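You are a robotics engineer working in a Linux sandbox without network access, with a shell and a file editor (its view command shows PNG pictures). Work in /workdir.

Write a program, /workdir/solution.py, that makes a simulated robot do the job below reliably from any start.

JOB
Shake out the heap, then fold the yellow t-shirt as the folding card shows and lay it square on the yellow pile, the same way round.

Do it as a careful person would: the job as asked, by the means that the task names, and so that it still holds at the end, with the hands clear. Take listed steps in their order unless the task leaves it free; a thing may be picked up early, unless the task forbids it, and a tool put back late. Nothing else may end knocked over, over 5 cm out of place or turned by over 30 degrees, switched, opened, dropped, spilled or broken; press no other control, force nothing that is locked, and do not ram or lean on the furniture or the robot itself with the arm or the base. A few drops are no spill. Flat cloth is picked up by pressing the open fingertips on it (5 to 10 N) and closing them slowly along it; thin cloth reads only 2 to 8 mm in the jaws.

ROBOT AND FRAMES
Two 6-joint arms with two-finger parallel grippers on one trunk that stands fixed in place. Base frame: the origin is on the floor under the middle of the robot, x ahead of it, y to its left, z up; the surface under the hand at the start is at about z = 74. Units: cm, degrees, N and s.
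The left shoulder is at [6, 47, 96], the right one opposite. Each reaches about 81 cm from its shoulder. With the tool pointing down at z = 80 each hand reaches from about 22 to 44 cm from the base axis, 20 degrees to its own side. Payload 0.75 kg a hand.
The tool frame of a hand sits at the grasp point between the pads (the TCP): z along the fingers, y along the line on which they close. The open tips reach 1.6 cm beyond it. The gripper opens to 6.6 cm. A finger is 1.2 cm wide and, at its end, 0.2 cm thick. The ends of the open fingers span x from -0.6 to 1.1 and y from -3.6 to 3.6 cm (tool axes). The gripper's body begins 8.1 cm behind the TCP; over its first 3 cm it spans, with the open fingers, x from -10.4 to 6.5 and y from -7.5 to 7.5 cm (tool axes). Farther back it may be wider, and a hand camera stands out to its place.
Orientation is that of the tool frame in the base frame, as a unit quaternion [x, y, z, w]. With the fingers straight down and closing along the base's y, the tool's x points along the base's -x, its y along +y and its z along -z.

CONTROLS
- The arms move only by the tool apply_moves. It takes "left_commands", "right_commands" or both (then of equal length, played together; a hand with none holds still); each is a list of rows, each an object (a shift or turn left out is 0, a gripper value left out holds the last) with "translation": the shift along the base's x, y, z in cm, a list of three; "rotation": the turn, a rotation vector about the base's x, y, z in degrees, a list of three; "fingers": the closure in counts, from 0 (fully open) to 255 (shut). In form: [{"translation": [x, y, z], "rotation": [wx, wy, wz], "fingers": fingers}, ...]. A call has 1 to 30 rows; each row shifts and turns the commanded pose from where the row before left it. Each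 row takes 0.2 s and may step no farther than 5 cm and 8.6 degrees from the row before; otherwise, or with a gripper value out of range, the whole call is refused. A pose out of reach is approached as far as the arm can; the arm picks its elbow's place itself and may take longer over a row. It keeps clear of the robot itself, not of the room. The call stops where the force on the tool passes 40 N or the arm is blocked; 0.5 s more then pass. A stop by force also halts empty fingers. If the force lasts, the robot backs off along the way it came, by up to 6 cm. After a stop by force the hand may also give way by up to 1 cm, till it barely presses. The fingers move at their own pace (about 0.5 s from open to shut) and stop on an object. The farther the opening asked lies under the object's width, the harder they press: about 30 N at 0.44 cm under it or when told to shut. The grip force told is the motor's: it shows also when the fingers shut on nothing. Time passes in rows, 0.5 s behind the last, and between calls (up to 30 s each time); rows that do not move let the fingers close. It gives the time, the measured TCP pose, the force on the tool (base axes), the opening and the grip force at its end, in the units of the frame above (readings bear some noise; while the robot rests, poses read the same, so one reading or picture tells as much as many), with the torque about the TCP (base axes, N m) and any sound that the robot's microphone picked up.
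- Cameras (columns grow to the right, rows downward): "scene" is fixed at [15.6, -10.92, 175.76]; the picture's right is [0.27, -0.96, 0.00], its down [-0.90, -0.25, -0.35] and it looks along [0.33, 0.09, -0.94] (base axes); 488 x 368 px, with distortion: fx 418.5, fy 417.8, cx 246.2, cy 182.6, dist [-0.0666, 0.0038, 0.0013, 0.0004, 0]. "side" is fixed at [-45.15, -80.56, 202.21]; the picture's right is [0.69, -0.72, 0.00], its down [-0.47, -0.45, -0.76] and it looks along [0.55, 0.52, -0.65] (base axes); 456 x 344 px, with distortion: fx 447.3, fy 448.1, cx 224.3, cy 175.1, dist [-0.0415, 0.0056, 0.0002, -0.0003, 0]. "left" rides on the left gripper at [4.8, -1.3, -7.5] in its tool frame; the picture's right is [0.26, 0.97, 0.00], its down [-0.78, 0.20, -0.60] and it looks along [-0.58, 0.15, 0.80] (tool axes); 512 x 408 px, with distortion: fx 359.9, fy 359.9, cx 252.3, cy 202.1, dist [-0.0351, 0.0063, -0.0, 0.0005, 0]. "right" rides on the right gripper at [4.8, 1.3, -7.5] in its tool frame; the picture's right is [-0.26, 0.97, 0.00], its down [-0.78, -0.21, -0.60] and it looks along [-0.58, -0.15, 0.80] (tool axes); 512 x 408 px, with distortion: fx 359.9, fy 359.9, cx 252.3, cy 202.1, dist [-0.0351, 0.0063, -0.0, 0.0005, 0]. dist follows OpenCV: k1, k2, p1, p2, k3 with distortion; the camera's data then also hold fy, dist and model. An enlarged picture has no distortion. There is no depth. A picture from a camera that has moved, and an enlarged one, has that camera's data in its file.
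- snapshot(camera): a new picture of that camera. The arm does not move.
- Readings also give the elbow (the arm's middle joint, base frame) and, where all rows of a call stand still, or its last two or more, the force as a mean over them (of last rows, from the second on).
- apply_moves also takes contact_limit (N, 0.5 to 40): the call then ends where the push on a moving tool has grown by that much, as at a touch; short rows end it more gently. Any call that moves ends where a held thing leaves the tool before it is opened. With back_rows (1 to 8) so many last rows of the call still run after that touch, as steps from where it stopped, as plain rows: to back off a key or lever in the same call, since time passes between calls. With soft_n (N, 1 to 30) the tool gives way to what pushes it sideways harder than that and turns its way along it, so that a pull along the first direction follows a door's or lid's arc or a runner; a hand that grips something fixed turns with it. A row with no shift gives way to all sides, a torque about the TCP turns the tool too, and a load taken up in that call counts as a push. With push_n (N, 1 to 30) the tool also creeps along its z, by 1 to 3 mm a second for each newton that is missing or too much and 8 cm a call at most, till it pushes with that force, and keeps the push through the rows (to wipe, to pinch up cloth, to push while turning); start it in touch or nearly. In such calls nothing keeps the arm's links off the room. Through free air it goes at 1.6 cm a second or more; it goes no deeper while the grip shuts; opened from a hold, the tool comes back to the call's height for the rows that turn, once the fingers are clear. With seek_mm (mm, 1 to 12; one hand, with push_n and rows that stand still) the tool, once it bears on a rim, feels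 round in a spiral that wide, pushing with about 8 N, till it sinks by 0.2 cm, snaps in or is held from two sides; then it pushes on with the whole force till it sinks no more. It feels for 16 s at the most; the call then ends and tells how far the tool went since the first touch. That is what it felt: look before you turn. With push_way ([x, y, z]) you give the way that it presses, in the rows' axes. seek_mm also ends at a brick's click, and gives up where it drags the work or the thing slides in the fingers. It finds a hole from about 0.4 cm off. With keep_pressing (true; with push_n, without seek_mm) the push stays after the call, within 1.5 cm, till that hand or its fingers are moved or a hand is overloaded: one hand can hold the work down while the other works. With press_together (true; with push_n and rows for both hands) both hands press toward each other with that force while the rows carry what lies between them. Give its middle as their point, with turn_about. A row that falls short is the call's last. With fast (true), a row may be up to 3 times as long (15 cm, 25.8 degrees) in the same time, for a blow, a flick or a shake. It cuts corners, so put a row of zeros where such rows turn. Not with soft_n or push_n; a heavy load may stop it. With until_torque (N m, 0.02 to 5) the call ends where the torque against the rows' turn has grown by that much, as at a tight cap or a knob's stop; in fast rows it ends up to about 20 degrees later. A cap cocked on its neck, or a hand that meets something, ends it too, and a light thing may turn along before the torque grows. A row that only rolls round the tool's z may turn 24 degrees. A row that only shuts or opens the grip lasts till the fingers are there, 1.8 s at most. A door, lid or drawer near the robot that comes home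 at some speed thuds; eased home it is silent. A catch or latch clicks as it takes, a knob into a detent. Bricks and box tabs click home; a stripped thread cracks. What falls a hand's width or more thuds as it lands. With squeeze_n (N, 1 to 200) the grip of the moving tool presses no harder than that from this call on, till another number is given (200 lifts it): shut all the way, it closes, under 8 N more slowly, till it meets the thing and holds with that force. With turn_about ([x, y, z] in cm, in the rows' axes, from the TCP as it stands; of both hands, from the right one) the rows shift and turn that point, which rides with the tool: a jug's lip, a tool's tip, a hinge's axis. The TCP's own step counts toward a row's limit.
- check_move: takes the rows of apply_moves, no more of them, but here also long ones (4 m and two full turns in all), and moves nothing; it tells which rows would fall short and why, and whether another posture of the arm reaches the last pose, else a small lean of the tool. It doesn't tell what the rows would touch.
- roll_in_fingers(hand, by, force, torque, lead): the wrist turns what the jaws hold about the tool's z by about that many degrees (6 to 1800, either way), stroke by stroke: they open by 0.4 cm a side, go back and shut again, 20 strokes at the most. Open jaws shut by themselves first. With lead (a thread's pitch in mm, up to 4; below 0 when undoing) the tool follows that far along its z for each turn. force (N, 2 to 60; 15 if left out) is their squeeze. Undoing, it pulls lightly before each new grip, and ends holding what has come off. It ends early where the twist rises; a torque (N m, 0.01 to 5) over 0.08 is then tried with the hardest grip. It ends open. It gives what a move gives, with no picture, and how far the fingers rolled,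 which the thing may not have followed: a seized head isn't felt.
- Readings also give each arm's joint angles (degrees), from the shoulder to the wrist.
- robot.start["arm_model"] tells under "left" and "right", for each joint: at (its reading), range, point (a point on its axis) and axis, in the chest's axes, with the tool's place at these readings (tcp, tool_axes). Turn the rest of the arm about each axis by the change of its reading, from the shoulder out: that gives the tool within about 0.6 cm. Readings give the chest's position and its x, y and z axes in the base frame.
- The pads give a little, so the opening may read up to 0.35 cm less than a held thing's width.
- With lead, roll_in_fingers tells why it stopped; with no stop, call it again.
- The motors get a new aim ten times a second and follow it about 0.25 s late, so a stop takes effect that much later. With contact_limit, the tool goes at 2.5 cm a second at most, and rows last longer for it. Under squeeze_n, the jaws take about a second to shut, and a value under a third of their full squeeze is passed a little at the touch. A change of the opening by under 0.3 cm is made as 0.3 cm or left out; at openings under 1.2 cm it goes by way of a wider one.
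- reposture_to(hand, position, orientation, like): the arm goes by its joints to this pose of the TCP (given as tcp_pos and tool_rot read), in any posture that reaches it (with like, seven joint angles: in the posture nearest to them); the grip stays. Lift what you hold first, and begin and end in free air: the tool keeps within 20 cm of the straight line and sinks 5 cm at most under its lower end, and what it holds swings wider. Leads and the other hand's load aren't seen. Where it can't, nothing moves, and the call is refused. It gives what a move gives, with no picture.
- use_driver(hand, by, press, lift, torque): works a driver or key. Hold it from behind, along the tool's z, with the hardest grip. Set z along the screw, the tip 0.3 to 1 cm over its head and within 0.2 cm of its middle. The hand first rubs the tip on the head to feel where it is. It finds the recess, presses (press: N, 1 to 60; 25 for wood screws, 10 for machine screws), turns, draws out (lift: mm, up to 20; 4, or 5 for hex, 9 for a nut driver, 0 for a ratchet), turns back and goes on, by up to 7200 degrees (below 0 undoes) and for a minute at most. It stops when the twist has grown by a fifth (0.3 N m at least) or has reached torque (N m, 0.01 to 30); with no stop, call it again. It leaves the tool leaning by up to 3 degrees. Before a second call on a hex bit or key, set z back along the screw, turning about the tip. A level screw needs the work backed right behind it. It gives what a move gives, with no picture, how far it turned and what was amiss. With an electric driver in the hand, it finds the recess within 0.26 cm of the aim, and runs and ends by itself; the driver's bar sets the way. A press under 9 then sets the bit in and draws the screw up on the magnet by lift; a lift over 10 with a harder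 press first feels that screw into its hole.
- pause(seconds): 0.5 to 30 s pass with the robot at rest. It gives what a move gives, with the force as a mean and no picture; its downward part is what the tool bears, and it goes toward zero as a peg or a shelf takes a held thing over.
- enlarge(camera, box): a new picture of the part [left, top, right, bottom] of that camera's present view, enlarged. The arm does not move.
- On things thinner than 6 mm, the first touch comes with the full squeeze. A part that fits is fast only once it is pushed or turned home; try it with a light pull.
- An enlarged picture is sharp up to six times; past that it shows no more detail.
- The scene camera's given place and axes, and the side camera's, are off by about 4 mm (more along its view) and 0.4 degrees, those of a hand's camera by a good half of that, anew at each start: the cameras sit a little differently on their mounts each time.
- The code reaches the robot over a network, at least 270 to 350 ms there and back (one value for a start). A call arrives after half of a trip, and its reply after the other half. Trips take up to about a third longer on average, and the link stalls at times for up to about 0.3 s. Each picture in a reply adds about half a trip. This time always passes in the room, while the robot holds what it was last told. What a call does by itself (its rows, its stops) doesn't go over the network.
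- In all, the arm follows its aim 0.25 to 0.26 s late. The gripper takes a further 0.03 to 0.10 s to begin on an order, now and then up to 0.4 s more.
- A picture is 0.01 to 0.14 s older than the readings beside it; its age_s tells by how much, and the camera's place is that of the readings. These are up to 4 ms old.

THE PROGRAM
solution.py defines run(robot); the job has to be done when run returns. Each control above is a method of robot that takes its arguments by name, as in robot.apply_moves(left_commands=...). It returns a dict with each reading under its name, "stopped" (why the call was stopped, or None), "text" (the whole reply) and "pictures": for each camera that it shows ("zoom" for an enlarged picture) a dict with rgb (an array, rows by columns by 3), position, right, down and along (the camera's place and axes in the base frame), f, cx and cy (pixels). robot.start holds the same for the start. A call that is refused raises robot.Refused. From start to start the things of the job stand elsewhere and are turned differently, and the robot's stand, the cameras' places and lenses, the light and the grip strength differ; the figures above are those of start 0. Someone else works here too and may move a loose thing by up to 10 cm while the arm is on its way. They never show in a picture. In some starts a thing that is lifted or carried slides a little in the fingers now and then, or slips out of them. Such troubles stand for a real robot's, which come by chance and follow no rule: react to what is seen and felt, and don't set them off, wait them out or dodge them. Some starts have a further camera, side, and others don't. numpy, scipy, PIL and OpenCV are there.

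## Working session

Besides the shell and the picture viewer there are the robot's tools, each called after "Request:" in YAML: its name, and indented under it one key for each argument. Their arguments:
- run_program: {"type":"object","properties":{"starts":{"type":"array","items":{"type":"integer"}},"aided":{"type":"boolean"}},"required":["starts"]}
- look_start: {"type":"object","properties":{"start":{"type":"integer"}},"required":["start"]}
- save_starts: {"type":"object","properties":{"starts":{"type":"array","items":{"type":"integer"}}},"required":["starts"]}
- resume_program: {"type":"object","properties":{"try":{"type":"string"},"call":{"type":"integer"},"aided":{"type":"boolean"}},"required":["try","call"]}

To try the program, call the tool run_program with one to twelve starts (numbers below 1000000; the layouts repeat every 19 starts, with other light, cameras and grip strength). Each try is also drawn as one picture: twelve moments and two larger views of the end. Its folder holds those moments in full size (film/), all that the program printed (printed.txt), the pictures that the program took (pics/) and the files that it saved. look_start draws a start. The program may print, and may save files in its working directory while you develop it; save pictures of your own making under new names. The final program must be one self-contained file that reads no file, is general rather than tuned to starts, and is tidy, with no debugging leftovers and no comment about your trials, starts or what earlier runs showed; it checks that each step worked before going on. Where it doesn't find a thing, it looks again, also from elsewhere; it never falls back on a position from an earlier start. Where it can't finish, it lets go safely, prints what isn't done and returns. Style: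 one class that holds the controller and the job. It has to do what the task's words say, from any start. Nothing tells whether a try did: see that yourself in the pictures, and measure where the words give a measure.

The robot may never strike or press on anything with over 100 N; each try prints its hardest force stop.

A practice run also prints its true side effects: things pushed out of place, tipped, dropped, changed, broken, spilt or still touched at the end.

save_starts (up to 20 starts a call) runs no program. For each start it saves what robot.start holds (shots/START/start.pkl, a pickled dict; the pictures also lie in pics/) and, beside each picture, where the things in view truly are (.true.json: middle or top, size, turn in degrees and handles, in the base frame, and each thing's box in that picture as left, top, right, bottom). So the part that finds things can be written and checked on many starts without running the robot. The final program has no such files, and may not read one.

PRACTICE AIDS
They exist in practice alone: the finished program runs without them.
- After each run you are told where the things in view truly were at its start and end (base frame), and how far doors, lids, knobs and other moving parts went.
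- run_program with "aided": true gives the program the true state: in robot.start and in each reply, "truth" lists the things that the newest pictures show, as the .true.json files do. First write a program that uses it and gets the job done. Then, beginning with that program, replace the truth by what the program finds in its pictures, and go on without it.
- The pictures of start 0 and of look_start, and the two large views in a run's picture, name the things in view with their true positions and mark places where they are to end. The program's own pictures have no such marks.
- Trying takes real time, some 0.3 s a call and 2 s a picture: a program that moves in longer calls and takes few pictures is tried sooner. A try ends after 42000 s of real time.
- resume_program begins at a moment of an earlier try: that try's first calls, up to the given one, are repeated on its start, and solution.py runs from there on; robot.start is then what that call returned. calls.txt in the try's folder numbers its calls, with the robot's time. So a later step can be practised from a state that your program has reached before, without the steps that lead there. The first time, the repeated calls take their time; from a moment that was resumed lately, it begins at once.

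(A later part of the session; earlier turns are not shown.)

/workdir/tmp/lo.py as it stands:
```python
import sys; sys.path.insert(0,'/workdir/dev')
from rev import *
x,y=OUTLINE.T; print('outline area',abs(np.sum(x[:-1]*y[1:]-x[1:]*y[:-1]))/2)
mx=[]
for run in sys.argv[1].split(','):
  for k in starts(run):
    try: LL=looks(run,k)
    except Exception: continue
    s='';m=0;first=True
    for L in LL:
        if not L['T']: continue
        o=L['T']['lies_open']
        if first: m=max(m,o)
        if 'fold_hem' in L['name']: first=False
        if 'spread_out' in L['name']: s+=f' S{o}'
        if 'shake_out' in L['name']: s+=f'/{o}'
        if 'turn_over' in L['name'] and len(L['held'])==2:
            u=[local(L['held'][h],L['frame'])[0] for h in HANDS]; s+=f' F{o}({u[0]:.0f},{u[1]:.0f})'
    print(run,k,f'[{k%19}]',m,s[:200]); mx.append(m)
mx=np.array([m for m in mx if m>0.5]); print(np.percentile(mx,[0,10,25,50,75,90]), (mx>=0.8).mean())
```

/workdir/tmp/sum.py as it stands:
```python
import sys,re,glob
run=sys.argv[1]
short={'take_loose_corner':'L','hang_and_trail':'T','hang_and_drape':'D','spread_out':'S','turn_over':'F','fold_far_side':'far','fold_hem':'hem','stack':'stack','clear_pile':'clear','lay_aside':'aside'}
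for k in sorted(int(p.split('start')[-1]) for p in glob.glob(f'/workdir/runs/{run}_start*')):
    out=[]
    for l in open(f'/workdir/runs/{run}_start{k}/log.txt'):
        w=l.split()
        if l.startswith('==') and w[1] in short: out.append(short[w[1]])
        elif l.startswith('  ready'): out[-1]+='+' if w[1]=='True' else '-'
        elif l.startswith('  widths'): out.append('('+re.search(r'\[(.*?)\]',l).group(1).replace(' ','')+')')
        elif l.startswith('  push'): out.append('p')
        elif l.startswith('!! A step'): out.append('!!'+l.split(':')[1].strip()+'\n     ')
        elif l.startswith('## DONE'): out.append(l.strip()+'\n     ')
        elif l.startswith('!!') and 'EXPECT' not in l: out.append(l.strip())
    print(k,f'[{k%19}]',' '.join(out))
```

```bash
cd /workdir && python tmp/sum.py 055 2>&1 | cut -c1-260 | head -150
```

```text
76 [0] (0.7) T (0.51) D !!the shirt is not to be seen.
      !!the shirt is not to be seen.
      !!the shirt is not to be seen.
      !!the shirt is not to be seen.
      !!the shirt is not to be seen.
      !!the shirt is not to be seen.
      !!the shirt is not to be seen.
      !!the shirt is not to be seen.
      !!the shirt is not to be seen.
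      !!the shirt is not to be seen.
      !!the shirt is not to be seen.
      !! TIME UP
77 [1] (0.3) T (0.33) D (0.33) S p F (0.23,0.23)+ F (0.38,0.23)+ far (0.38,0.38) hem (0.48,0.75) p p stack (0.75,0.91) !!the shirt does not lie smooth and face up on the pile.
      clear (0.45) aside (0.43) T (0.55) D (0.34) S (0.23) S (0.79) T (0.31) D (0.12) D !!a move was stopped (stopped in row 5 (left hand)
      aside !! TIME UP
85 [9] (0.68) T (0.32) D (0.38) S p F (0.42,0.32)- F (0.2,0.28)+ far (0.24,0.28) hem (0.4,0.76) p p stack (0.66,0.84) !!the folded shirt has come open.
      aside clear (0.24) T (0.18) D (0.26) S (0.44) T (0.36) D (0.5) S p F (0.2,0.24)+ far (0.0,0.36) !!a move was stopped (stopped in row 3 (left hand)
      (0.48) T !! TIME UP
97 [2] (0.63) T (0.3) D (0.51) S F (0.3,0.33)+ F (0.21,0.24)+ far (0.24,0.42) hem (0.3,0.27) p p stack (0.66,0.75) p ## DONE wall 5897 pile off 1.7
     
205 [15] (0.25) T (0.28) D (0.36) S (0.0) (0.53) S !!the shirt slipped from the fingers.
      aside (0.31) T (0.53) D (0.39) S (0.36) T (0.45) D (0.31) T (0.17) D (0.45) S (0.31) T (0.45) D !! TIME UP
212 [3] (0.68) T p p (0.31) D (0.31) S F (0.24,0.24)+ F (0.42,0.22)+ far (0.29,0.42) hem (0.37,0.2) (0.2) (0.4) !!the hem did not fold to the right size.
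      (0.29) T (0.75) D (0.44) S F (0.22,0.24)- F (0.26,0.22)- !!the shirt stays rumpled.
      (0.29) T (0.15) D (0.31) S F (0.37,0.26) !! TIME UP
220 [11] (0.81) T (0.34) D (0.34) S p F (0.43,0.25)- F (0.37,0.25)- !!the shirt stays rumpled.
      (0.59) T (0.5) D (0.4) S F (0.37,0.22)- F (0.15,0.47)+ far (0.31,0.43) hem (0.37,0.53) p p stack (0.71,0.81) p p ## DONE wall 7302 pile off 1.8
     
240 [12] (0.76) aside (0.46) T (0.46) D (0.34) S F (0.34,0.23)+ F (0.3,0.27)+ far (0.23,0.3) hem (0.34,0.34) p stack (0.49,0.87) p ## DONE wall 4876 pile off 1.6
     
245 [17] (0.78) T (0.34) D (0.34) S F (0.32,0.27)- F (0.19,0.24)+ far (0.36,0.49) hem (0.65,0.37) p stack (0.88,0.85) !!the folded shirt has come open.
      aside clear p (0.65) T (0.7) D (0.42) T (0.59) D (0.49) D (0.36) S F (0.2,0.24) !! TIME UP
263 [16] (0.7) aside (0.44) T (0.4) D (0.29) S F (0.23,0.17)+ F (0.25,0.27)+ far (0.3,0.32) hem (0.38,0.25) (0.21) p stack (0.59,0.59) p ## DONE wall 5581 pile off 0.8
     
270 [4] (0.63) T (0.3) D (0.41) S F (0.44,0.18)+ F (0.33,0.22)+ far (0.3,0.22) hem (0.37,0.3) p stack (0.7,0.78) p ## DONE wall 5070 pile off 2.2
     
280 [14] (0.48) T (0.31) D (0.31) S p F (0.37,0.31)- F (0.2,0.27)+ far (0.34,0.41) hem (0.54,0.0) (0.0) (0.0) !!a move was stopped (stopped in row 6 (right hand)
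      (0.0) (0.0) (0.61) T (0.41) D (0.41) T (0.0) !!a move was stopped (stopped in row 6 (left hand)
      aside (0.0) (0.0) (0.0) !!the fingers did not catch the cloth.
      (0.0) (0.0) (0.0) !!the fingers did not catch the cloth.
      (0.0) (0.0) (0.0) !!the fingers did not catch the cloth.
      (0.0) (0.03) (0.0) !!the fingers did not catch the cloth.
      (0.0) (0.0) (0.0) !!the fingers did not catch the cloth.
      (0.0) (0.0) (0.0) !!the fingers did not catch the cloth.
      (0.0) (0.0) (0.2) T (0.37) D !! TIME UP
```

```bash
cd /workdir && python tmp/lo.py 055 2>&1 | cut -c1-220 | head -60; cat src/a_base.py
```

```text
outline area 1723.69
055 76 [0] 0.43 
055 77 [1] 0.83  S0.74/0.72 F0.83(-13,-14) F0.75(-12,-8) S0.69 S0.59/0.57
055 85 [9] 0.78  S0.74/0.71 F0.78(-13,-14) F0.78(-12,-8) S0.58/0.55 S0.8/0.76 F0.78(-13,-9)
055 97 [2] 0.83  S0.79/0.78 F0.83(-13,-14) F0.79(-12,-9)
055 205 [15] 0.67  S0.4/0.41 S0.39/0.39 S0.67/0.67
055 212 [3] 0.81  S0.81/0.81 F0.77(-13,-14) F0.75(-12,-9) S0.76/0.77 F0.71(-12,-8) F0.79(-13,-14) S0.84/0.86 F0.73(-12,-8)
055 220 [11] 0.82  S0.76/0.76 F0.76(-12,-14) F0.74(-12,-8) S0.79/0.8 F0.82(-13,-14) F0.75(-12,-8)
055 240 [12] 0.91  S0.91/0.91 F0.85(-13,-14) F0.73(-12,-8)
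055 245 [17] 0.82  S0.79/0.82 F0.81(-12,-15) F0.79(-12,-8) S0.89/0.9 F0.75(-11,-9)
055 263 [16] 0.81  S0.8/0.81 F0.79(-13,-14) F0.74(-12,-9)
055 270 [4] 0.88  S0.86/0.88 F0.83(-12,-14) F0.76(-11,-9)
055 280 [14] 0.78  S0.66/0.64 F0.78(-13,-14) F0.76(-12,-8)
[0.67  0.78  0.795 0.82  0.83  0.88 ] 0.7272727272727273
"""Shake out a t-shirt, fold it as the card shows and lay it square on its pile.

Lengths are in cm and angles in degrees. A hand's pose is six numbers: the place
of its fingertips, the lean of its fingers (a vector in the table's plane) and
its twist (the bearing of the side that faces away from its camera).
"""
from contextlib import suppress
from functools import partial
from itertools import islice, product
from types import SimpleNamespace

import cv2
import numpy as np
from scipy import ndimage
from scipy.spatial import cKDTree
from scipy.spatial.transform import Rotation
from scipy.stats import theilslopes

HANDS = ('left', 'right')
MOST_ATTEMPTS, PATIENCE = 12, 1800
TABLE = 74.0
UP, RISE = np.eye(3)[2], np.eye(6)[2]
ROBOT_FRONT, FURTHEST, DECK_EDGE = 19.4, 70.0, (18.0, 82.0)
SHOULDER = {'left': np.array([6.0, 47.0, 96.0]), 'right': np.array([6.0, -47.0, 96.0])}
PARKED = {'left': (20, 62, 104), 'right': (20, -66, 104)}
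UPPER_ARM, FOREARM, HAND, FINGERTIP = 30.6, 30.0, 21.6, 1.6
FULL_OPENING, PLAIN_SPEED = 6.6, 4.5
FINGERS_DOWN = Rotation.from_quat([0, 1, 0, 0])
LEANS = np.array(sorted(np.arange(-60, 130.5, 0.5), key=abs))

# Likely errors: five joints of each arm, then the scene camera's place and direction.
ERROR_SIZES = np.r_[np.radians([1.5, 1.0, 1.0, 3.5, 2.0] * 2), [0.4] * 3, np.radians([0.4] * 3)]

# The flat shirt, as (across, toward the collar) from the middle between its sleeve tips.
HALF_OUTLINE = np.array([(0, 10.6), (5.8, 12.5), (14.7, 8.8), (21, 5), (26, 0),
                         (21, -7.8), (17, -7), (17, -35), (0, -35)])
OUTLINE = np.vstack([HALF_OUTLINE, HALF_OUTLINE[-2::-1] * (-1, 1)])
SLEEVE_TIP, HEM_CORNER, MID_SHOULDER = HALF_OUTLINE[4], HALF_OUTLINE[7], np.array([12, 9.9])

# A folded shirt, as (across, toward the collar) from its middle.
FOLDED_HALF = np.array([10.1, 12.2])
PRINT_SPOT, PRINT_AIM = np.array([0.4, -3.1]), np.array([0.8, -3.2])
PILE_SKEW = -3.5
PILE_TOP = TABLE + 4.1

# Pictures are redrawn as top views on this grid.
PIXELS, FAR_LEFT, GRID_SHAPE = 5, np.array([90.0, 65.0]), (400, 680)
OPEN_AREA = 750 * PIXELS ** 2


def expect(condition, complaint):
    if not condition:
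        raise RuntimeError(complaint)


def norm(v):
    return np.linalg.norm(v, axis=-1)


def unit(v):
    return np.asarray(v, float) / np.maximum(norm(v), 1e-9)[..., None]


def heading(angle):
    return np.stack([np.cos(np.radians(angle)), np.sin(np.radians(angle))], -1)


def bearing(v):
    return np.degrees(np.arctan2(v[1], v[0]))


def wrap(angle, period=360):
    return (angle + period / 2) % period - period / 2


def at(point, z):
    return np.array([point[0], point[1], z], float)


def axes(angle):
    """Rows: a shirt's across and collar directions, when its collar points along angle."""
    return np.array([heading(angle + 90), heading(angle)])


def place(local, frame):
    """From a shirt's own coordinates to the table's; frame is (x, y, collar bearing)."""
    return frame[:2] + np.asarray(local) @ axes(frame[2])


def local(points, frame):
    return (np.asarray(points)[..., :2] - frame[:2]) @ axes(frame[2]).T


# ---------------------------------------------------------------- arm geometry

def swing(lean):
    lean = np.asarray(lean, float)
    return Rotation.from_rotvec(np.stack([lean[..., 1], -lean[..., 0], 0 * lean[..., 0]], -1), degrees=True)


def lean_of(direction):
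    return unit(direction[:2]) * np.degrees(np.arctan2(norm(direction[:2]), -direction[2]))


def orientation(pose):
    return swing(pose[3:5]) * Rotation.from_euler('z', pose[5], degrees=True) * FINGERS_DOWN


def outward(hand, point):
    return bearing(np.asarray(point)[:2] - SHOULDER[hand][:2])


def limbs(hand, tip, direction):
    """The wrist as seen from the shoulder, and the forearm's direction."""
    wrist = tip - HAND * direction - SHOULDER[hand]
    span = norm(wrist)
    bend = np.arccos(np.clip((FOREARM ** 2 + span ** 2 - UPPER_ARM ** 2) / (2 * FOREARM * span), -1, 1))
    pitch = (np.arctan2(wrist[..., 2], norm(wrist[..., :2])) - bend)[..., None]
    return wrist, np.concatenate([unit(wrist[..., :2]) * np.cos(pitch), np.sin(pitch)], -1)


def arm_can(hand, tip, leans, stretch=57.5):
    """For each lean: the arm reaches tip, and its wrist stays bent downward."""
    direction = swing(leans).apply(-UP)
    wrist, forearm = limbs(hand, tip, direction)
    straight = (direction * forearm).sum(-1)
    downward = (np.cross(forearm, direction) * np.cross(UP, wrist)).sum(-1) > 0
    return ((norm(wrist) <= stretch) & (norm(wrist[..., :2]) > 14) & downward
            & (straight < np.cos(np.radians(15))) & (straight > -0.4))


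def wrist_turn(hand, pose):
    """The angle of an arm's last joint."""
    rotation, roughly = orientation(pose), pose[5] - outward(hand, pose)
    direction = rotation.apply(UP)
    x, y, _ = rotation.inv().apply(np.cross(limbs(hand, pose[:3], direction)[1], direction))
    return roughly + wrap(bearing((y, -x)) - roughly)


def within_reach(hand, pose):
    """The nearest pose that the arm can take: leaning first, and only then falling short."""
    pose = np.array(pose, float)
    for _ in range(200):
        away = pose[:3] - SHOULDER[hand]
        leans = pose[3:5] + LEANS[:, None] * unit(away[:2])
        for stretch in (57.5, 58.2, 58.8):
            possible = arm_can(hand, pose[:3], leans, stretch)
            if possible.any():
                pose[3:5] = leans[possible.argmax()]
                turn = wrist_turn(hand, pose)
                pose[5] += np.clip(turn, -168, 168) - turn
                return pose
        pose[:2] -= 0.25 * unit(away[:2]) * np.sign(norm(away) - 45)
    return pose


def bulk(hand, pose):
    """Balls that enclose a gripper and its forearm: their middles and radii."""
    rotation = orientation(pose)
    wrist, forearm = limbs(hand, pose[:3], rotation.apply(UP))
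    gripper = pose[:3] + rotation.apply([(0, 0, -11), (0, 0, -16), (-8, 0, -11.5)])
    middles = np.vstack([gripper, SHOULDER[hand] + wrist - np.array([[0], [8], [16]]) * forearm])
    return middles, np.array([6.3, 6.3, 3.2, 5, 4.5, 4.5])


def off_deck(pose):
    """How far a gripper stays from the deck that carries the arms."""
    parts = pose[:3] + orientation(pose).apply([(-8, 0, -11.5), (5, 0, -9.5), (0, 5, -11.2), (0, -5, -11.2), (0, 0, -18)])
    return (norm(np.maximum(parts[:, ::2] - DECK_EDGE, 0)) - (3.2, 2, 3.2, 3.2, 5)).min()


def off_body(pose):
    """Whether a gripper at the table's height keeps the distance that the robot demands from its own body."""
    return pose[0] + orientation(pose).apply([(0.5, 4, -8), (0.5, -4, -8)])[:, 0].min() > 21.2


def clearance(one, other):
    return (norm(one[0][:, None] - other[0]) - one[1][:, None] - other[1]).min()


def kept_apart(poses):
    """Poses for both hands, with the grippers leaning away from each other as far as is needed."""
    poses = {hand: within_reach(hand, pose) for hand, pose in poses.items()}
    for _ in range(20):
        left, right = (bulk(hand, poses[hand]) for hand in HANDS)
        if clearance(left, right) > 1.2:
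            break
        apart = unit((left[0][0] - right[0][0])[:2]) + (0, 1)
        for hand, sign in zip(HANDS, (-1, 1)):
            leaned = within_reach(hand, poses[hand] + np.r_[0, 0, 0, 2 * sign * apart, 0])
            if off_deck(leaned) > 1:
                poses[hand] = leaned
    return poses


def resampled(route, where, marks=None):
    marks = np.linspace(0, 1, len(route)) if marks is None else marks
    return np.stack([np.interp(where, marks, column) for column in np.transpose(route)], -1)


def arc(start, end, height):
    """Poses from start to end along half an ellipse."""
    angle = np.linspace(0, np.pi, 13)[1:, None]
    return start + (end - start) * (1 - np.cos(angle)) / 2 + np.sin(angle) * height * RISE


def trailing(length, height, friction=0.7):
    """How far behind a hand the end of a cloth lies, when the hand draws it over the table at that height."""
    middle = length + friction * height
    lying = middle - np.sqrt(middle ** 2 - length ** 2 + height ** 2)
    tension = friction * lying + 1e-6
    return lying + tension * np.arcsinh((length - lying) / tension)


def error_terms(hand, tip, direction, camera):
    """How errors of the arms' joints and of the camera's mount shift a hand in the picture, and turn it."""
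    wrist, forearm = limbs(hand, tip, direction)
    level = unit(np.cross(UP, wrist))
    joint_axes = np.array([UP, level, level, forearm, unit(np.cross(forearm, direction))])
    pivots = SHOULDER[hand] + np.array([0 * UP, 0 * UP, wrist - FOREARM * forearm, wrist, wrist])
    own = slice(5 * HANDS.index(hand), 5 * HANDS.index(hand) + 5)
    shift, turn = np.zeros((2, 3, len(ERROR_SIZES)))
    shift[:, own], turn[:, own] = np.cross(joint_axes, tip - pivots).T, joint_axes.T
    ray = tip - camera
    shift[:, 10:] = np.hstack([np.eye(3), np.cross(np.eye(3), ray).T])
    return shift[:2] - np.outer(ray[:2] / ray[2], shift[2]), turn


def fit_errors(terms, measured):
    """The most plausible errors that explain the measurements; stray ones count for little."""
    terms, measured = np.array(terms) * ERROR_SIZES / 0.12, np.array(measured) / 0.12
    weight = np.ones(len(measured))
    for _ in range(10):
        errors = np.linalg.solve(terms.T * weight @ terms + np.eye(len(ERROR_SIZES)), terms.T * weight @ measured)
        weight = 1 / (1 + ((terms @ errors - measured) / 2) ** 2)
    return errors * ERROR_SIZES


# ---------------------------------------------------------------- pictures

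def to_cell(points):
    return ((FAR_LEFT - np.asarray(points)[..., :2]) * PIXELS)[..., ::-1]


def from_cell(cells):
    return FAR_LEFT - np.asarray(cells)[..., ::-1] / PIXELS


GRID = from_cell(np.stack(np.meshgrid(np.arange(GRID_SHAPE[1]), np.arange(GRID_SHAPE[0])), -1))


def sample(image, points):
    cells = np.moveaxis(to_cell(points)[..., ::-1], -1, 0)
    return ndimage.map_coordinates(image.astype(np.float32), cells.reshape(2, -1), order=1).reshape(cells.shape[1:])


def disc(radius):
    size = 2 * round(radius * PIXELS) + 1
    return cv2.getStructuringElement(cv2.MORPH_ELLIPSE, (size, size))


def grow(mask, radius):
    return cv2.dilate(mask.astype(np.uint8), disc(radius)) > 0


def shrink(mask, radius):
    return cv2.erode(mask.astype(np.uint8), disc(radius)) > 0


def depth_in(mask):
    """Distance from the mask's border: positive inside it, negative outside."""
    inside, outside = (cv2.distanceTransform(m.astype(np.uint8), cv2.DIST_L2, 5) for m in (mask, ~mask))
    return (inside - outside - np.where(mask, 0.5, -0.5)) / PIXELS


def largest(mask):
    labels, count = ndimage.label(mask)
    return labels == 1 + np.bincount(labels.ravel())[1:].argmax() if count else mask


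def border(mask):
    return mask & ~ndimage.binary_erosion(mask)


def normals(mask, points):
    """The ways out of a mask at points on its border."""
    down, right = np.gradient(ndimage.gaussian_filter(depth_in(mask), 0.8 * PIXELS))
    return unit(np.stack([sample(down, points), sample(right, points)], -1))


def cloth_in(view):
    cloth = ndimage.binary_fill_holes(shrink(grow(view.yellow, 0.4), 0.4) | grow(view.purple, 0.6) & grow(view.yellow, 6))
    return cloth & (GRID[..., 0] > ROBOT_FRONT) & (GRID[..., 0] < FURTHEST)


def project(picture, points):
    offset = np.asarray(points, float) - picture['position']
    x, y = (offset @ picture[axis] / (offset @ picture['along']) for axis in ('right', 'down'))
    if picture.get('dist') is not None:
        k1, k2, p1, p2, k3 = picture['dist']
        r2 = x * x + y * y
        gain = 1 + k1 * r2 + k2 * r2 ** 2 + k3 * r2 ** 3
        x, y = (x * gain + 2 * p1 * x * y + p2 * (r2 + 2 * x * x),
                y * gain + p1 * (r2 + 2 * y * y) + 2 * p2 * x * y)
    return np.stack([picture['f'] * x + picture['cx'], picture.get('fy', picture['f']) * y + picture['cy']], -1)


def wood_tint(green, tint, seen):
    """The table's tint at each brightness: it fades where sunlight nearly blinds the camera."""
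    even = ndimage.maximum_filter(green, 7) - ndimage.minimum_filter(green, 7) < 0.13 * green
    plain = seen & even & (green > 60)
    counts = np.histogram2d(green[plain], tint[plain], [np.arange(0, 261, 4), np.arange(0.1, 0.581, 0.01)])[0]
    counts = ndimage.gaussian_filter(counts, (0.7, 1.2))
    commonest = 11 + counts[:, 11:].sum(0).argmax()
    first = counts[:, commonest].argmax()
    ridge = np.zeros(len(counts))
    for levels in (range(first, len(counts)), range(first, -1, -1)):
        index = commonest
        for level in levels:
            lowest = max(index - 4, 0)
            near = counts[level, lowest:index + 4]
            if near.max() > 4:
                index = lowest + near.argmax()
            ridge[level] = 0.105 + 0.01 * index
    return np.interp(green, np.arange(2, 260, 4), ndimage.gaussian_filter1d(ridge, 1))


def glaring_cloth(glare, cloth, blue):
    """The glare that lies on cloth: an edge parts it from the table, and it is not just as bright as that."""
    near = glare & (depth_in(cloth) > -9) & (GRID[..., 0] < FURTHEST - 10)
    calm = shrink(ndimage.gaussian_gradient_magnitude(np.log(blue), 2) < 0.015, 0.2) & ~cloth
    table = ndimage.binary_propagation(calm & ~grow(near | cloth, 1.2), mask=calm)
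    brightest = ndimage.maximum_filter(ndimage.gaussian_filter(blue, 2) * table, 6 * PIXELS)
    alike = (blue > 0.86 * brightest) & (blue < 1.05 * brightest) & ~cloth
    steady = (abs(ndimage.gaussian_filter(np.log(blue), (1, 3), order=(0, 1))) < 0.011) & ~cloth
    strips = ndimage.binary_opening(steady, np.ones((2, 14 * PIXELS)))
    near &= ~grow(ndimage.binary_propagation(table, mask=table | alike | strips), 0.4)
    patches = grow(shrink(grow(cloth | near, 1.0), 1.8), 1.0) & grow(shrink(near, 0.2), 1.6)
    return ndimage.binary_propagation(cloth, mask=cloth | patches)


def top_view(picture, z=TABLE + 0.4):
    """The picture as seen from straight above at height z, sorted by colour."""
    points = np.dstack([GRID, np.full(GRID_SHAPE, z)])
    pixels = project(picture, points).astype(np.float32)
    ahead = unit(points - picture['position']) @ picture['along'] > 0.6
    seen = ahead & ((pixels > 1) & (pixels < np.array(picture['rgb'].shape[1::-1]) - 2)).all(-1)
    rgb = cv2.remap(picture['rgb'], pixels[..., 0], pixels[..., 1], cv2.INTER_LINEAR, borderMode=cv2.BORDER_REPLICATE)
    red, green, blue = np.moveaxis(cv2.GaussianBlur(rgb.astype(np.float32), (0, 0), 0.9) + 2, -1, 0)
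    tint = np.log(green / blue)
    excess = tint - wood_tint(green, tint, seen)
    white = max(np.percentile(green[seen], 99.9), 215)
    warm = seen & (red > 0.96 * np.minimum(green, np.percentile(red[seen], 99.5)))
    tinted = warm & (green > 30) & (excess > np.clip(0.0033 * (white - green), 0.035, 0.19))
    wood = warm & (green > 45) & (excess > -0.13) & (tint > 0.14)
    plain = green[shrink(wood & ~tinted, 1.5) & (abs(excess) < 0.06)]
    glare = warm & (green > min(np.percentile(np.r_[plain, 255], 99.7) + 2, max(white - 14, 224)))
    yellow = tinted & (excess > 0.07)
    yellow |= glaring_cloth(glare | tinted & (green > white - 22), shrink(yellow, 0.3), blue)
    wood &= ~yellow
    purple = seen & (tint < -0.12) & (red > 1.1 * green)
    return SimpleNamespace(rgb=rgb, green=green, seen=seen, yellow=yellow, wood=wood, purple=purple)


def merged(first, *others):
    """One top view: where the first does not reach, the table and the cloth that the others show fill in."""
    shown = [shrink(first.seen, 0.4)] + [shrink(view.seen, 0.4) & (view.wood | view.yellow | view.purple) for view in others]
    cells = np.argmax(shown, 0), *np.indices(GRID_SHAPE)
    return SimpleNamespace(**{name: np.array([vars(view)[name] for view in (first, *others)])[cells] for name in vars(first)})


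def find_fingertips(picture, tip, rotation):
    """Where an enlarged picture shows the end of the shut fingers, at the height of tip."""
    red, _, blue = np.moveaxis(cv2.GaussianBlur(picture['rgb'].astype(np.float32), (0, 0), 1.5) + 2, -1, 0)
    warmth, background = np.log(red / blue), np.percentile(red, 70)
    darkest = red <= np.percentile(red, 5)
    grey = (abs(warmth - np.median(warmth[darkest]) - 0.05) < 0.3) & (red < 0.72 * background)
    pixels = np.argwhere(largest(ndimage.binary_opening(grey, iterations=2)))[:, ::-1]
    if len(pixels) < 200:
        return None
    origin, behind, beside = project(picture, [tip, tip - rotation.apply(UP), tip + rotation.apply([1, 0, 0])])
    basis = np.array([origin - behind, beside - origin])
    along, across = np.linalg.solve(basis.T, (pixels - origin).T)
    end = np.sort(along)[-10]
    across = across[abs(along - end + 0.5) < 0.08]
    if len(across) < 5 or not 1.05 < np.ptp(across) < 2.0:
        return None
    u, v = origin + np.array([end, (across.min() + across.max()) / 2 + 0.1]) @ basis
    ray = (np.array(picture['along']) + np.array(picture['right']) * (u - picture['cx']) / picture['f']
           + np.array(picture['down']) * (v - picture['cy']) / picture['f'])
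    found = picture['position'] + ray * (tip[2] - picture['position'][2]) / ray[2]
    return found[:2] if norm(found - tip) < 4.5 else None


def find_front_edge(view):
    """The table's front edge, as its distance from the robot and the bearing of its normal.

    It is the clearest sharp and straight change of colour between the robot and the cloth;
    where there is none, the table comes right up to the robot.
    """
    red, green, blue = np.moveaxis(np.log(view.rgb + 4.0), -1, 0)
    cloth = largest(shrink(view.yellow, 1))
    angles, distances, along = np.arange(-54.0, 55.0), np.arange(16, 48, 0.25), np.arange(-50.0, 50.0)
    lines = np.array([distances[:, None, None] * heading(a) + along[:, None] * heading(a + 90) for a in angles])
    wood = sample(view.wood & shrink(view.seen, 1.5) & ~grow(view.yellow, 2), lines)[:, 8:] > 0.5
    change = 0
    for shade, step in ((green, 0.3), (red - green, 0.05), (green - blue, 0.2)):
        values = sample(shade, lines)
        slope = (np.clip((values[:, 6:-2] - values[:, 2:-6]) / step, -1, 1) * wood).sum(-1)
        further_in = np.roll(slope, -6, 1)
        change += (slope - further_in) ** 2 * (abs(slope) > abs(further_in))
    distances = distances[4:-4]
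    possible = (distances > ROBOT_FRONT) & (distances < (GRID[cloth] @ heading(angles).T).min(0, initial=40)[:, None])
    score = change * distances * possible * (change == ndimage.maximum_filter(change, (5, 9)))
    row, column = np.unravel_index(score.argmax(), score.shape)
    return (distances[column], angles[row]) if change[row, column] > 37 ** 2 else (ROBOT_FRONT, 0)


def find_folded(view, print_spot, near=None):
    """The frame of the folded shirt whose print shows in a view at its height, or None."""
    cloth = ndimage.binary_fill_holes(view.yellow | view.purple)
    evidence = ndimage.gaussian_filter(cloth.astype(np.float32) - (~cloth & view.wood), 1.5)
    steps = np.linspace(-1, 1, 13)[:, None]
    sides = [(steps * (0.5 * sign, 8) + (9.7 * sign + 0.2, 0), (sign, 0)) for sign in (1, -1)]
    sides += [(steps * (7.5, 0) + (0, 11.6 * sign - 0.3), (0, sign)) for sign in (1, -1)]
    rim, away = np.vstack([p for p, _ in sides]), np.repeat([d for _, d in sides], len(steps), 0)
    skew = np.array([0, 0, PILE_SKEW])
    offsets = np.linspace(0.3, 2.1, 7)[:, None, None] * away
    angles = np.arange(-180, 180, 0.5) if near is None else near[2] + np.arange(-50, 50, 0.5)
    labels, count = ndimage.label(view.purple & cloth)
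    best, best_score = None, 0.45
    for label in range(1, count + 1):
        spot = GRID[labels == label]
        whole = 18 < len(spot) / PIXELS ** 2 < 42 and view.seen[grow(labels == label, 1)].all()
        if not whole or (near is not None and norm(spot.mean(0) - near[:2]) > 20):
            continue
        frames = np.array([np.r_[spot.mean(0) - print_spot @ axes(angle), angle] for angle in angles])
        contrast = sample(evidence, np.array([place([rim - offsets, rim + offsets], frame + skew) for frame in frames]))
        score = ndimage.gaussian_filter1d((contrast[:, 0] - contrast[:, 1]).mean((1, 2)) / 2, 3)
        if score.max() > best_score:
            best, best_score = frames[score.argmax()], score.max()
    return best


def register(points, outline, frame, hold_turn=0.0):
    """Fit a frame so that the points lie on the outline. Returns it and the points' distances."""
    tree, frame = cKDTree(outline), np.array(frame, float)
    for scale in np.geomspace(4, 0.7, 60):
        own = local(points, frame)
        distance, nearest = tree.query(own)
        weight = 1 / (1 + (distance / scale) ** 2)
        weight /= weight.sum()
        here, there = own - weight @ own, outline[nearest] - weight @ outline[nearest]
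        turn = np.arctan2(weight @ (here[:, 0] * there[:, 1] - here[:, 1] * there[:, 0]),
                          weight @ (here * there).sum(-1) + hold_turn)
        middle = place(weight @ own, frame)
        frame[2] += np.degrees(turn)
        frame[:2] = middle - (weight @ outline[nearest]) @ axes(frame[2])
    return frame, distance


def traced(corners, step=0.2):
    """Points all along the line through some corners."""
    return np.vstack([np.linspace(a, b, int(norm(b - a) / step) + 1, endpoint=False) for a, b in zip(corners, corners[1:])])


def furthest(points, direction):
    """The corner of a set of points that lies furthest in a direction."""
    reach = points @ unit(direction)
    return points[reach > reach.max() - 0.25].mean(0)


def find_sleeve(shirt, where=True):
    """A sleeve that lies flat, with its tip in a region: that tip, its side of the shirt and the collar's bearing; or None."""
    depth, tips, angles = depth_in(shirt), GRID[border(shirt) & where][::3], np.arange(0, 360, 4.0)
    shape = traced(np.vstack([HALF_OUTLINE[1:7], (17, -13)]), 1.0)[3:] - SLEEVE_TIP
    best, least = None, 0.49
    for side in (1, -1):
        turns = np.array([axes(angle) * [[side], [1]] for angle in angles])
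        misfit = np.minimum(abs(sample(depth, tips[:, None, None] + shape @ turns)), 2.5).mean(-1)
        misfit += sample(depth, tips[:, None] + (-8, 1) @ turns) < 2
        if misfit.min() < least:
            tip, turn = np.unravel_index(misfit.argmin(), misfit.shape)
            corner = furthest(GRID[shirt & (norm(GRID - tips[tip]) < 4)], turns[turn, 0])
            best, least = SimpleNamespace(tip=corner, side=side, collar=angles[turn]), misfit.min()
    return best


def loose_corner(shirt):
    """A sleeve's tip, or the far corner of the part that sticks out furthest, or else the cloth's right end."""
    sleeve = find_sleeve(shirt)
    if sleeve:
        return sleeve.tip
    radius = min(5.0, 0.8 * depth_in(shirt).max())
    body = largest(grow(shrink(shirt, radius), radius))
    length = -depth_in(body) * shirt
    if length.max() < 3.2:
        return furthest(GRID[shirt], (0, -1))
    end = GRID.reshape(-1, 2)[length.argmax()]
    part = shirt & (length > 0.4 * length.max()) & (norm(GRID - end) < 9)
    return furthest(GRID[part], unit(end - GRID[body].mean(0)) + (0.9, 0))


def trailing_corner(shirt):
    """The corner that hung lowest, when the shirt has been trailed to the right."""
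    return furthest(GRID[shirt], (-0.2, 1))


def free_corner(where, beyond, shirt):
    """The corner that lies free in a region, further ahead than beyond, when the shirt is draped from two others."""
    sleeve = find_sleeve(shirt, where)
    if sleeve:
        return sleeve.tip
    bluntness = cv2.filter2D(shirt.astype(np.float32), -1, disc(4) / disc(4).sum())
    bluntness[~border(shirt)] = 1
    sharpest = where & (bluntness < 0.38) & (bluntness == ndimage.minimum_filter(bluntness, 5 * PIXELS))
    return min(GRID[sharpest & (GRID[..., 0] > beyond)], key=lambda corner: corner[1],
               default=furthest(GRID[shirt & where], (1, 0.1)))


def far_left_corner(shirt):
    return furthest(GRID[shirt], (1, 1))


def far_part(shirt):
    """Which part of a draped shirt lies furthest from the robot, going by how the cloth widens from there."""
    x, y = GRID[shirt].T
    first, second, third = (np.ptp(y[abs(x - max(x.max() - back, x.min())) < 0.3]) for back in (3, 6, 9))
    return 'sleeve' if second < 27.5 else 'collar' if third - first > 13 else 'hem'


def draped_sleeve(shirt):
    """A sleeve's tip, when the shirt has been draped toward the robot from any two of its corners."""
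    return furthest(GRID[shirt], {'sleeve': (1, 0), 'collar': (0.3, 1), 'hem': (-1, 1)}[far_part(shirt)])


def hem_lies_free(beyond, shirt):
    """Whether the shirt is draped from both its sleeves, so that all of its hem lies further ahead than beyond."""
    return GRID[shirt][:, 0].max() > beyond and far_part(shirt) != 'sleeve' and not find_sleeve(shirt)


def half_spans(frame):
    """How far a folded shirt reaches from its middle along the table's x and y."""
    return FOLDED_HALF @ abs(axes(frame[2]))


def after_push(frame, way, length, turn):
    """Where a folded shirt gets to if it is pushed along the bearing way while it turns steadily."""
    return frame + np.r_[length * heading(way + turn / 2), turn]


def pile_distance(one, other):
    return np.hypot(norm(one[:2] - other[:2]), wrap(one[2] - other[2]) / 5)
```

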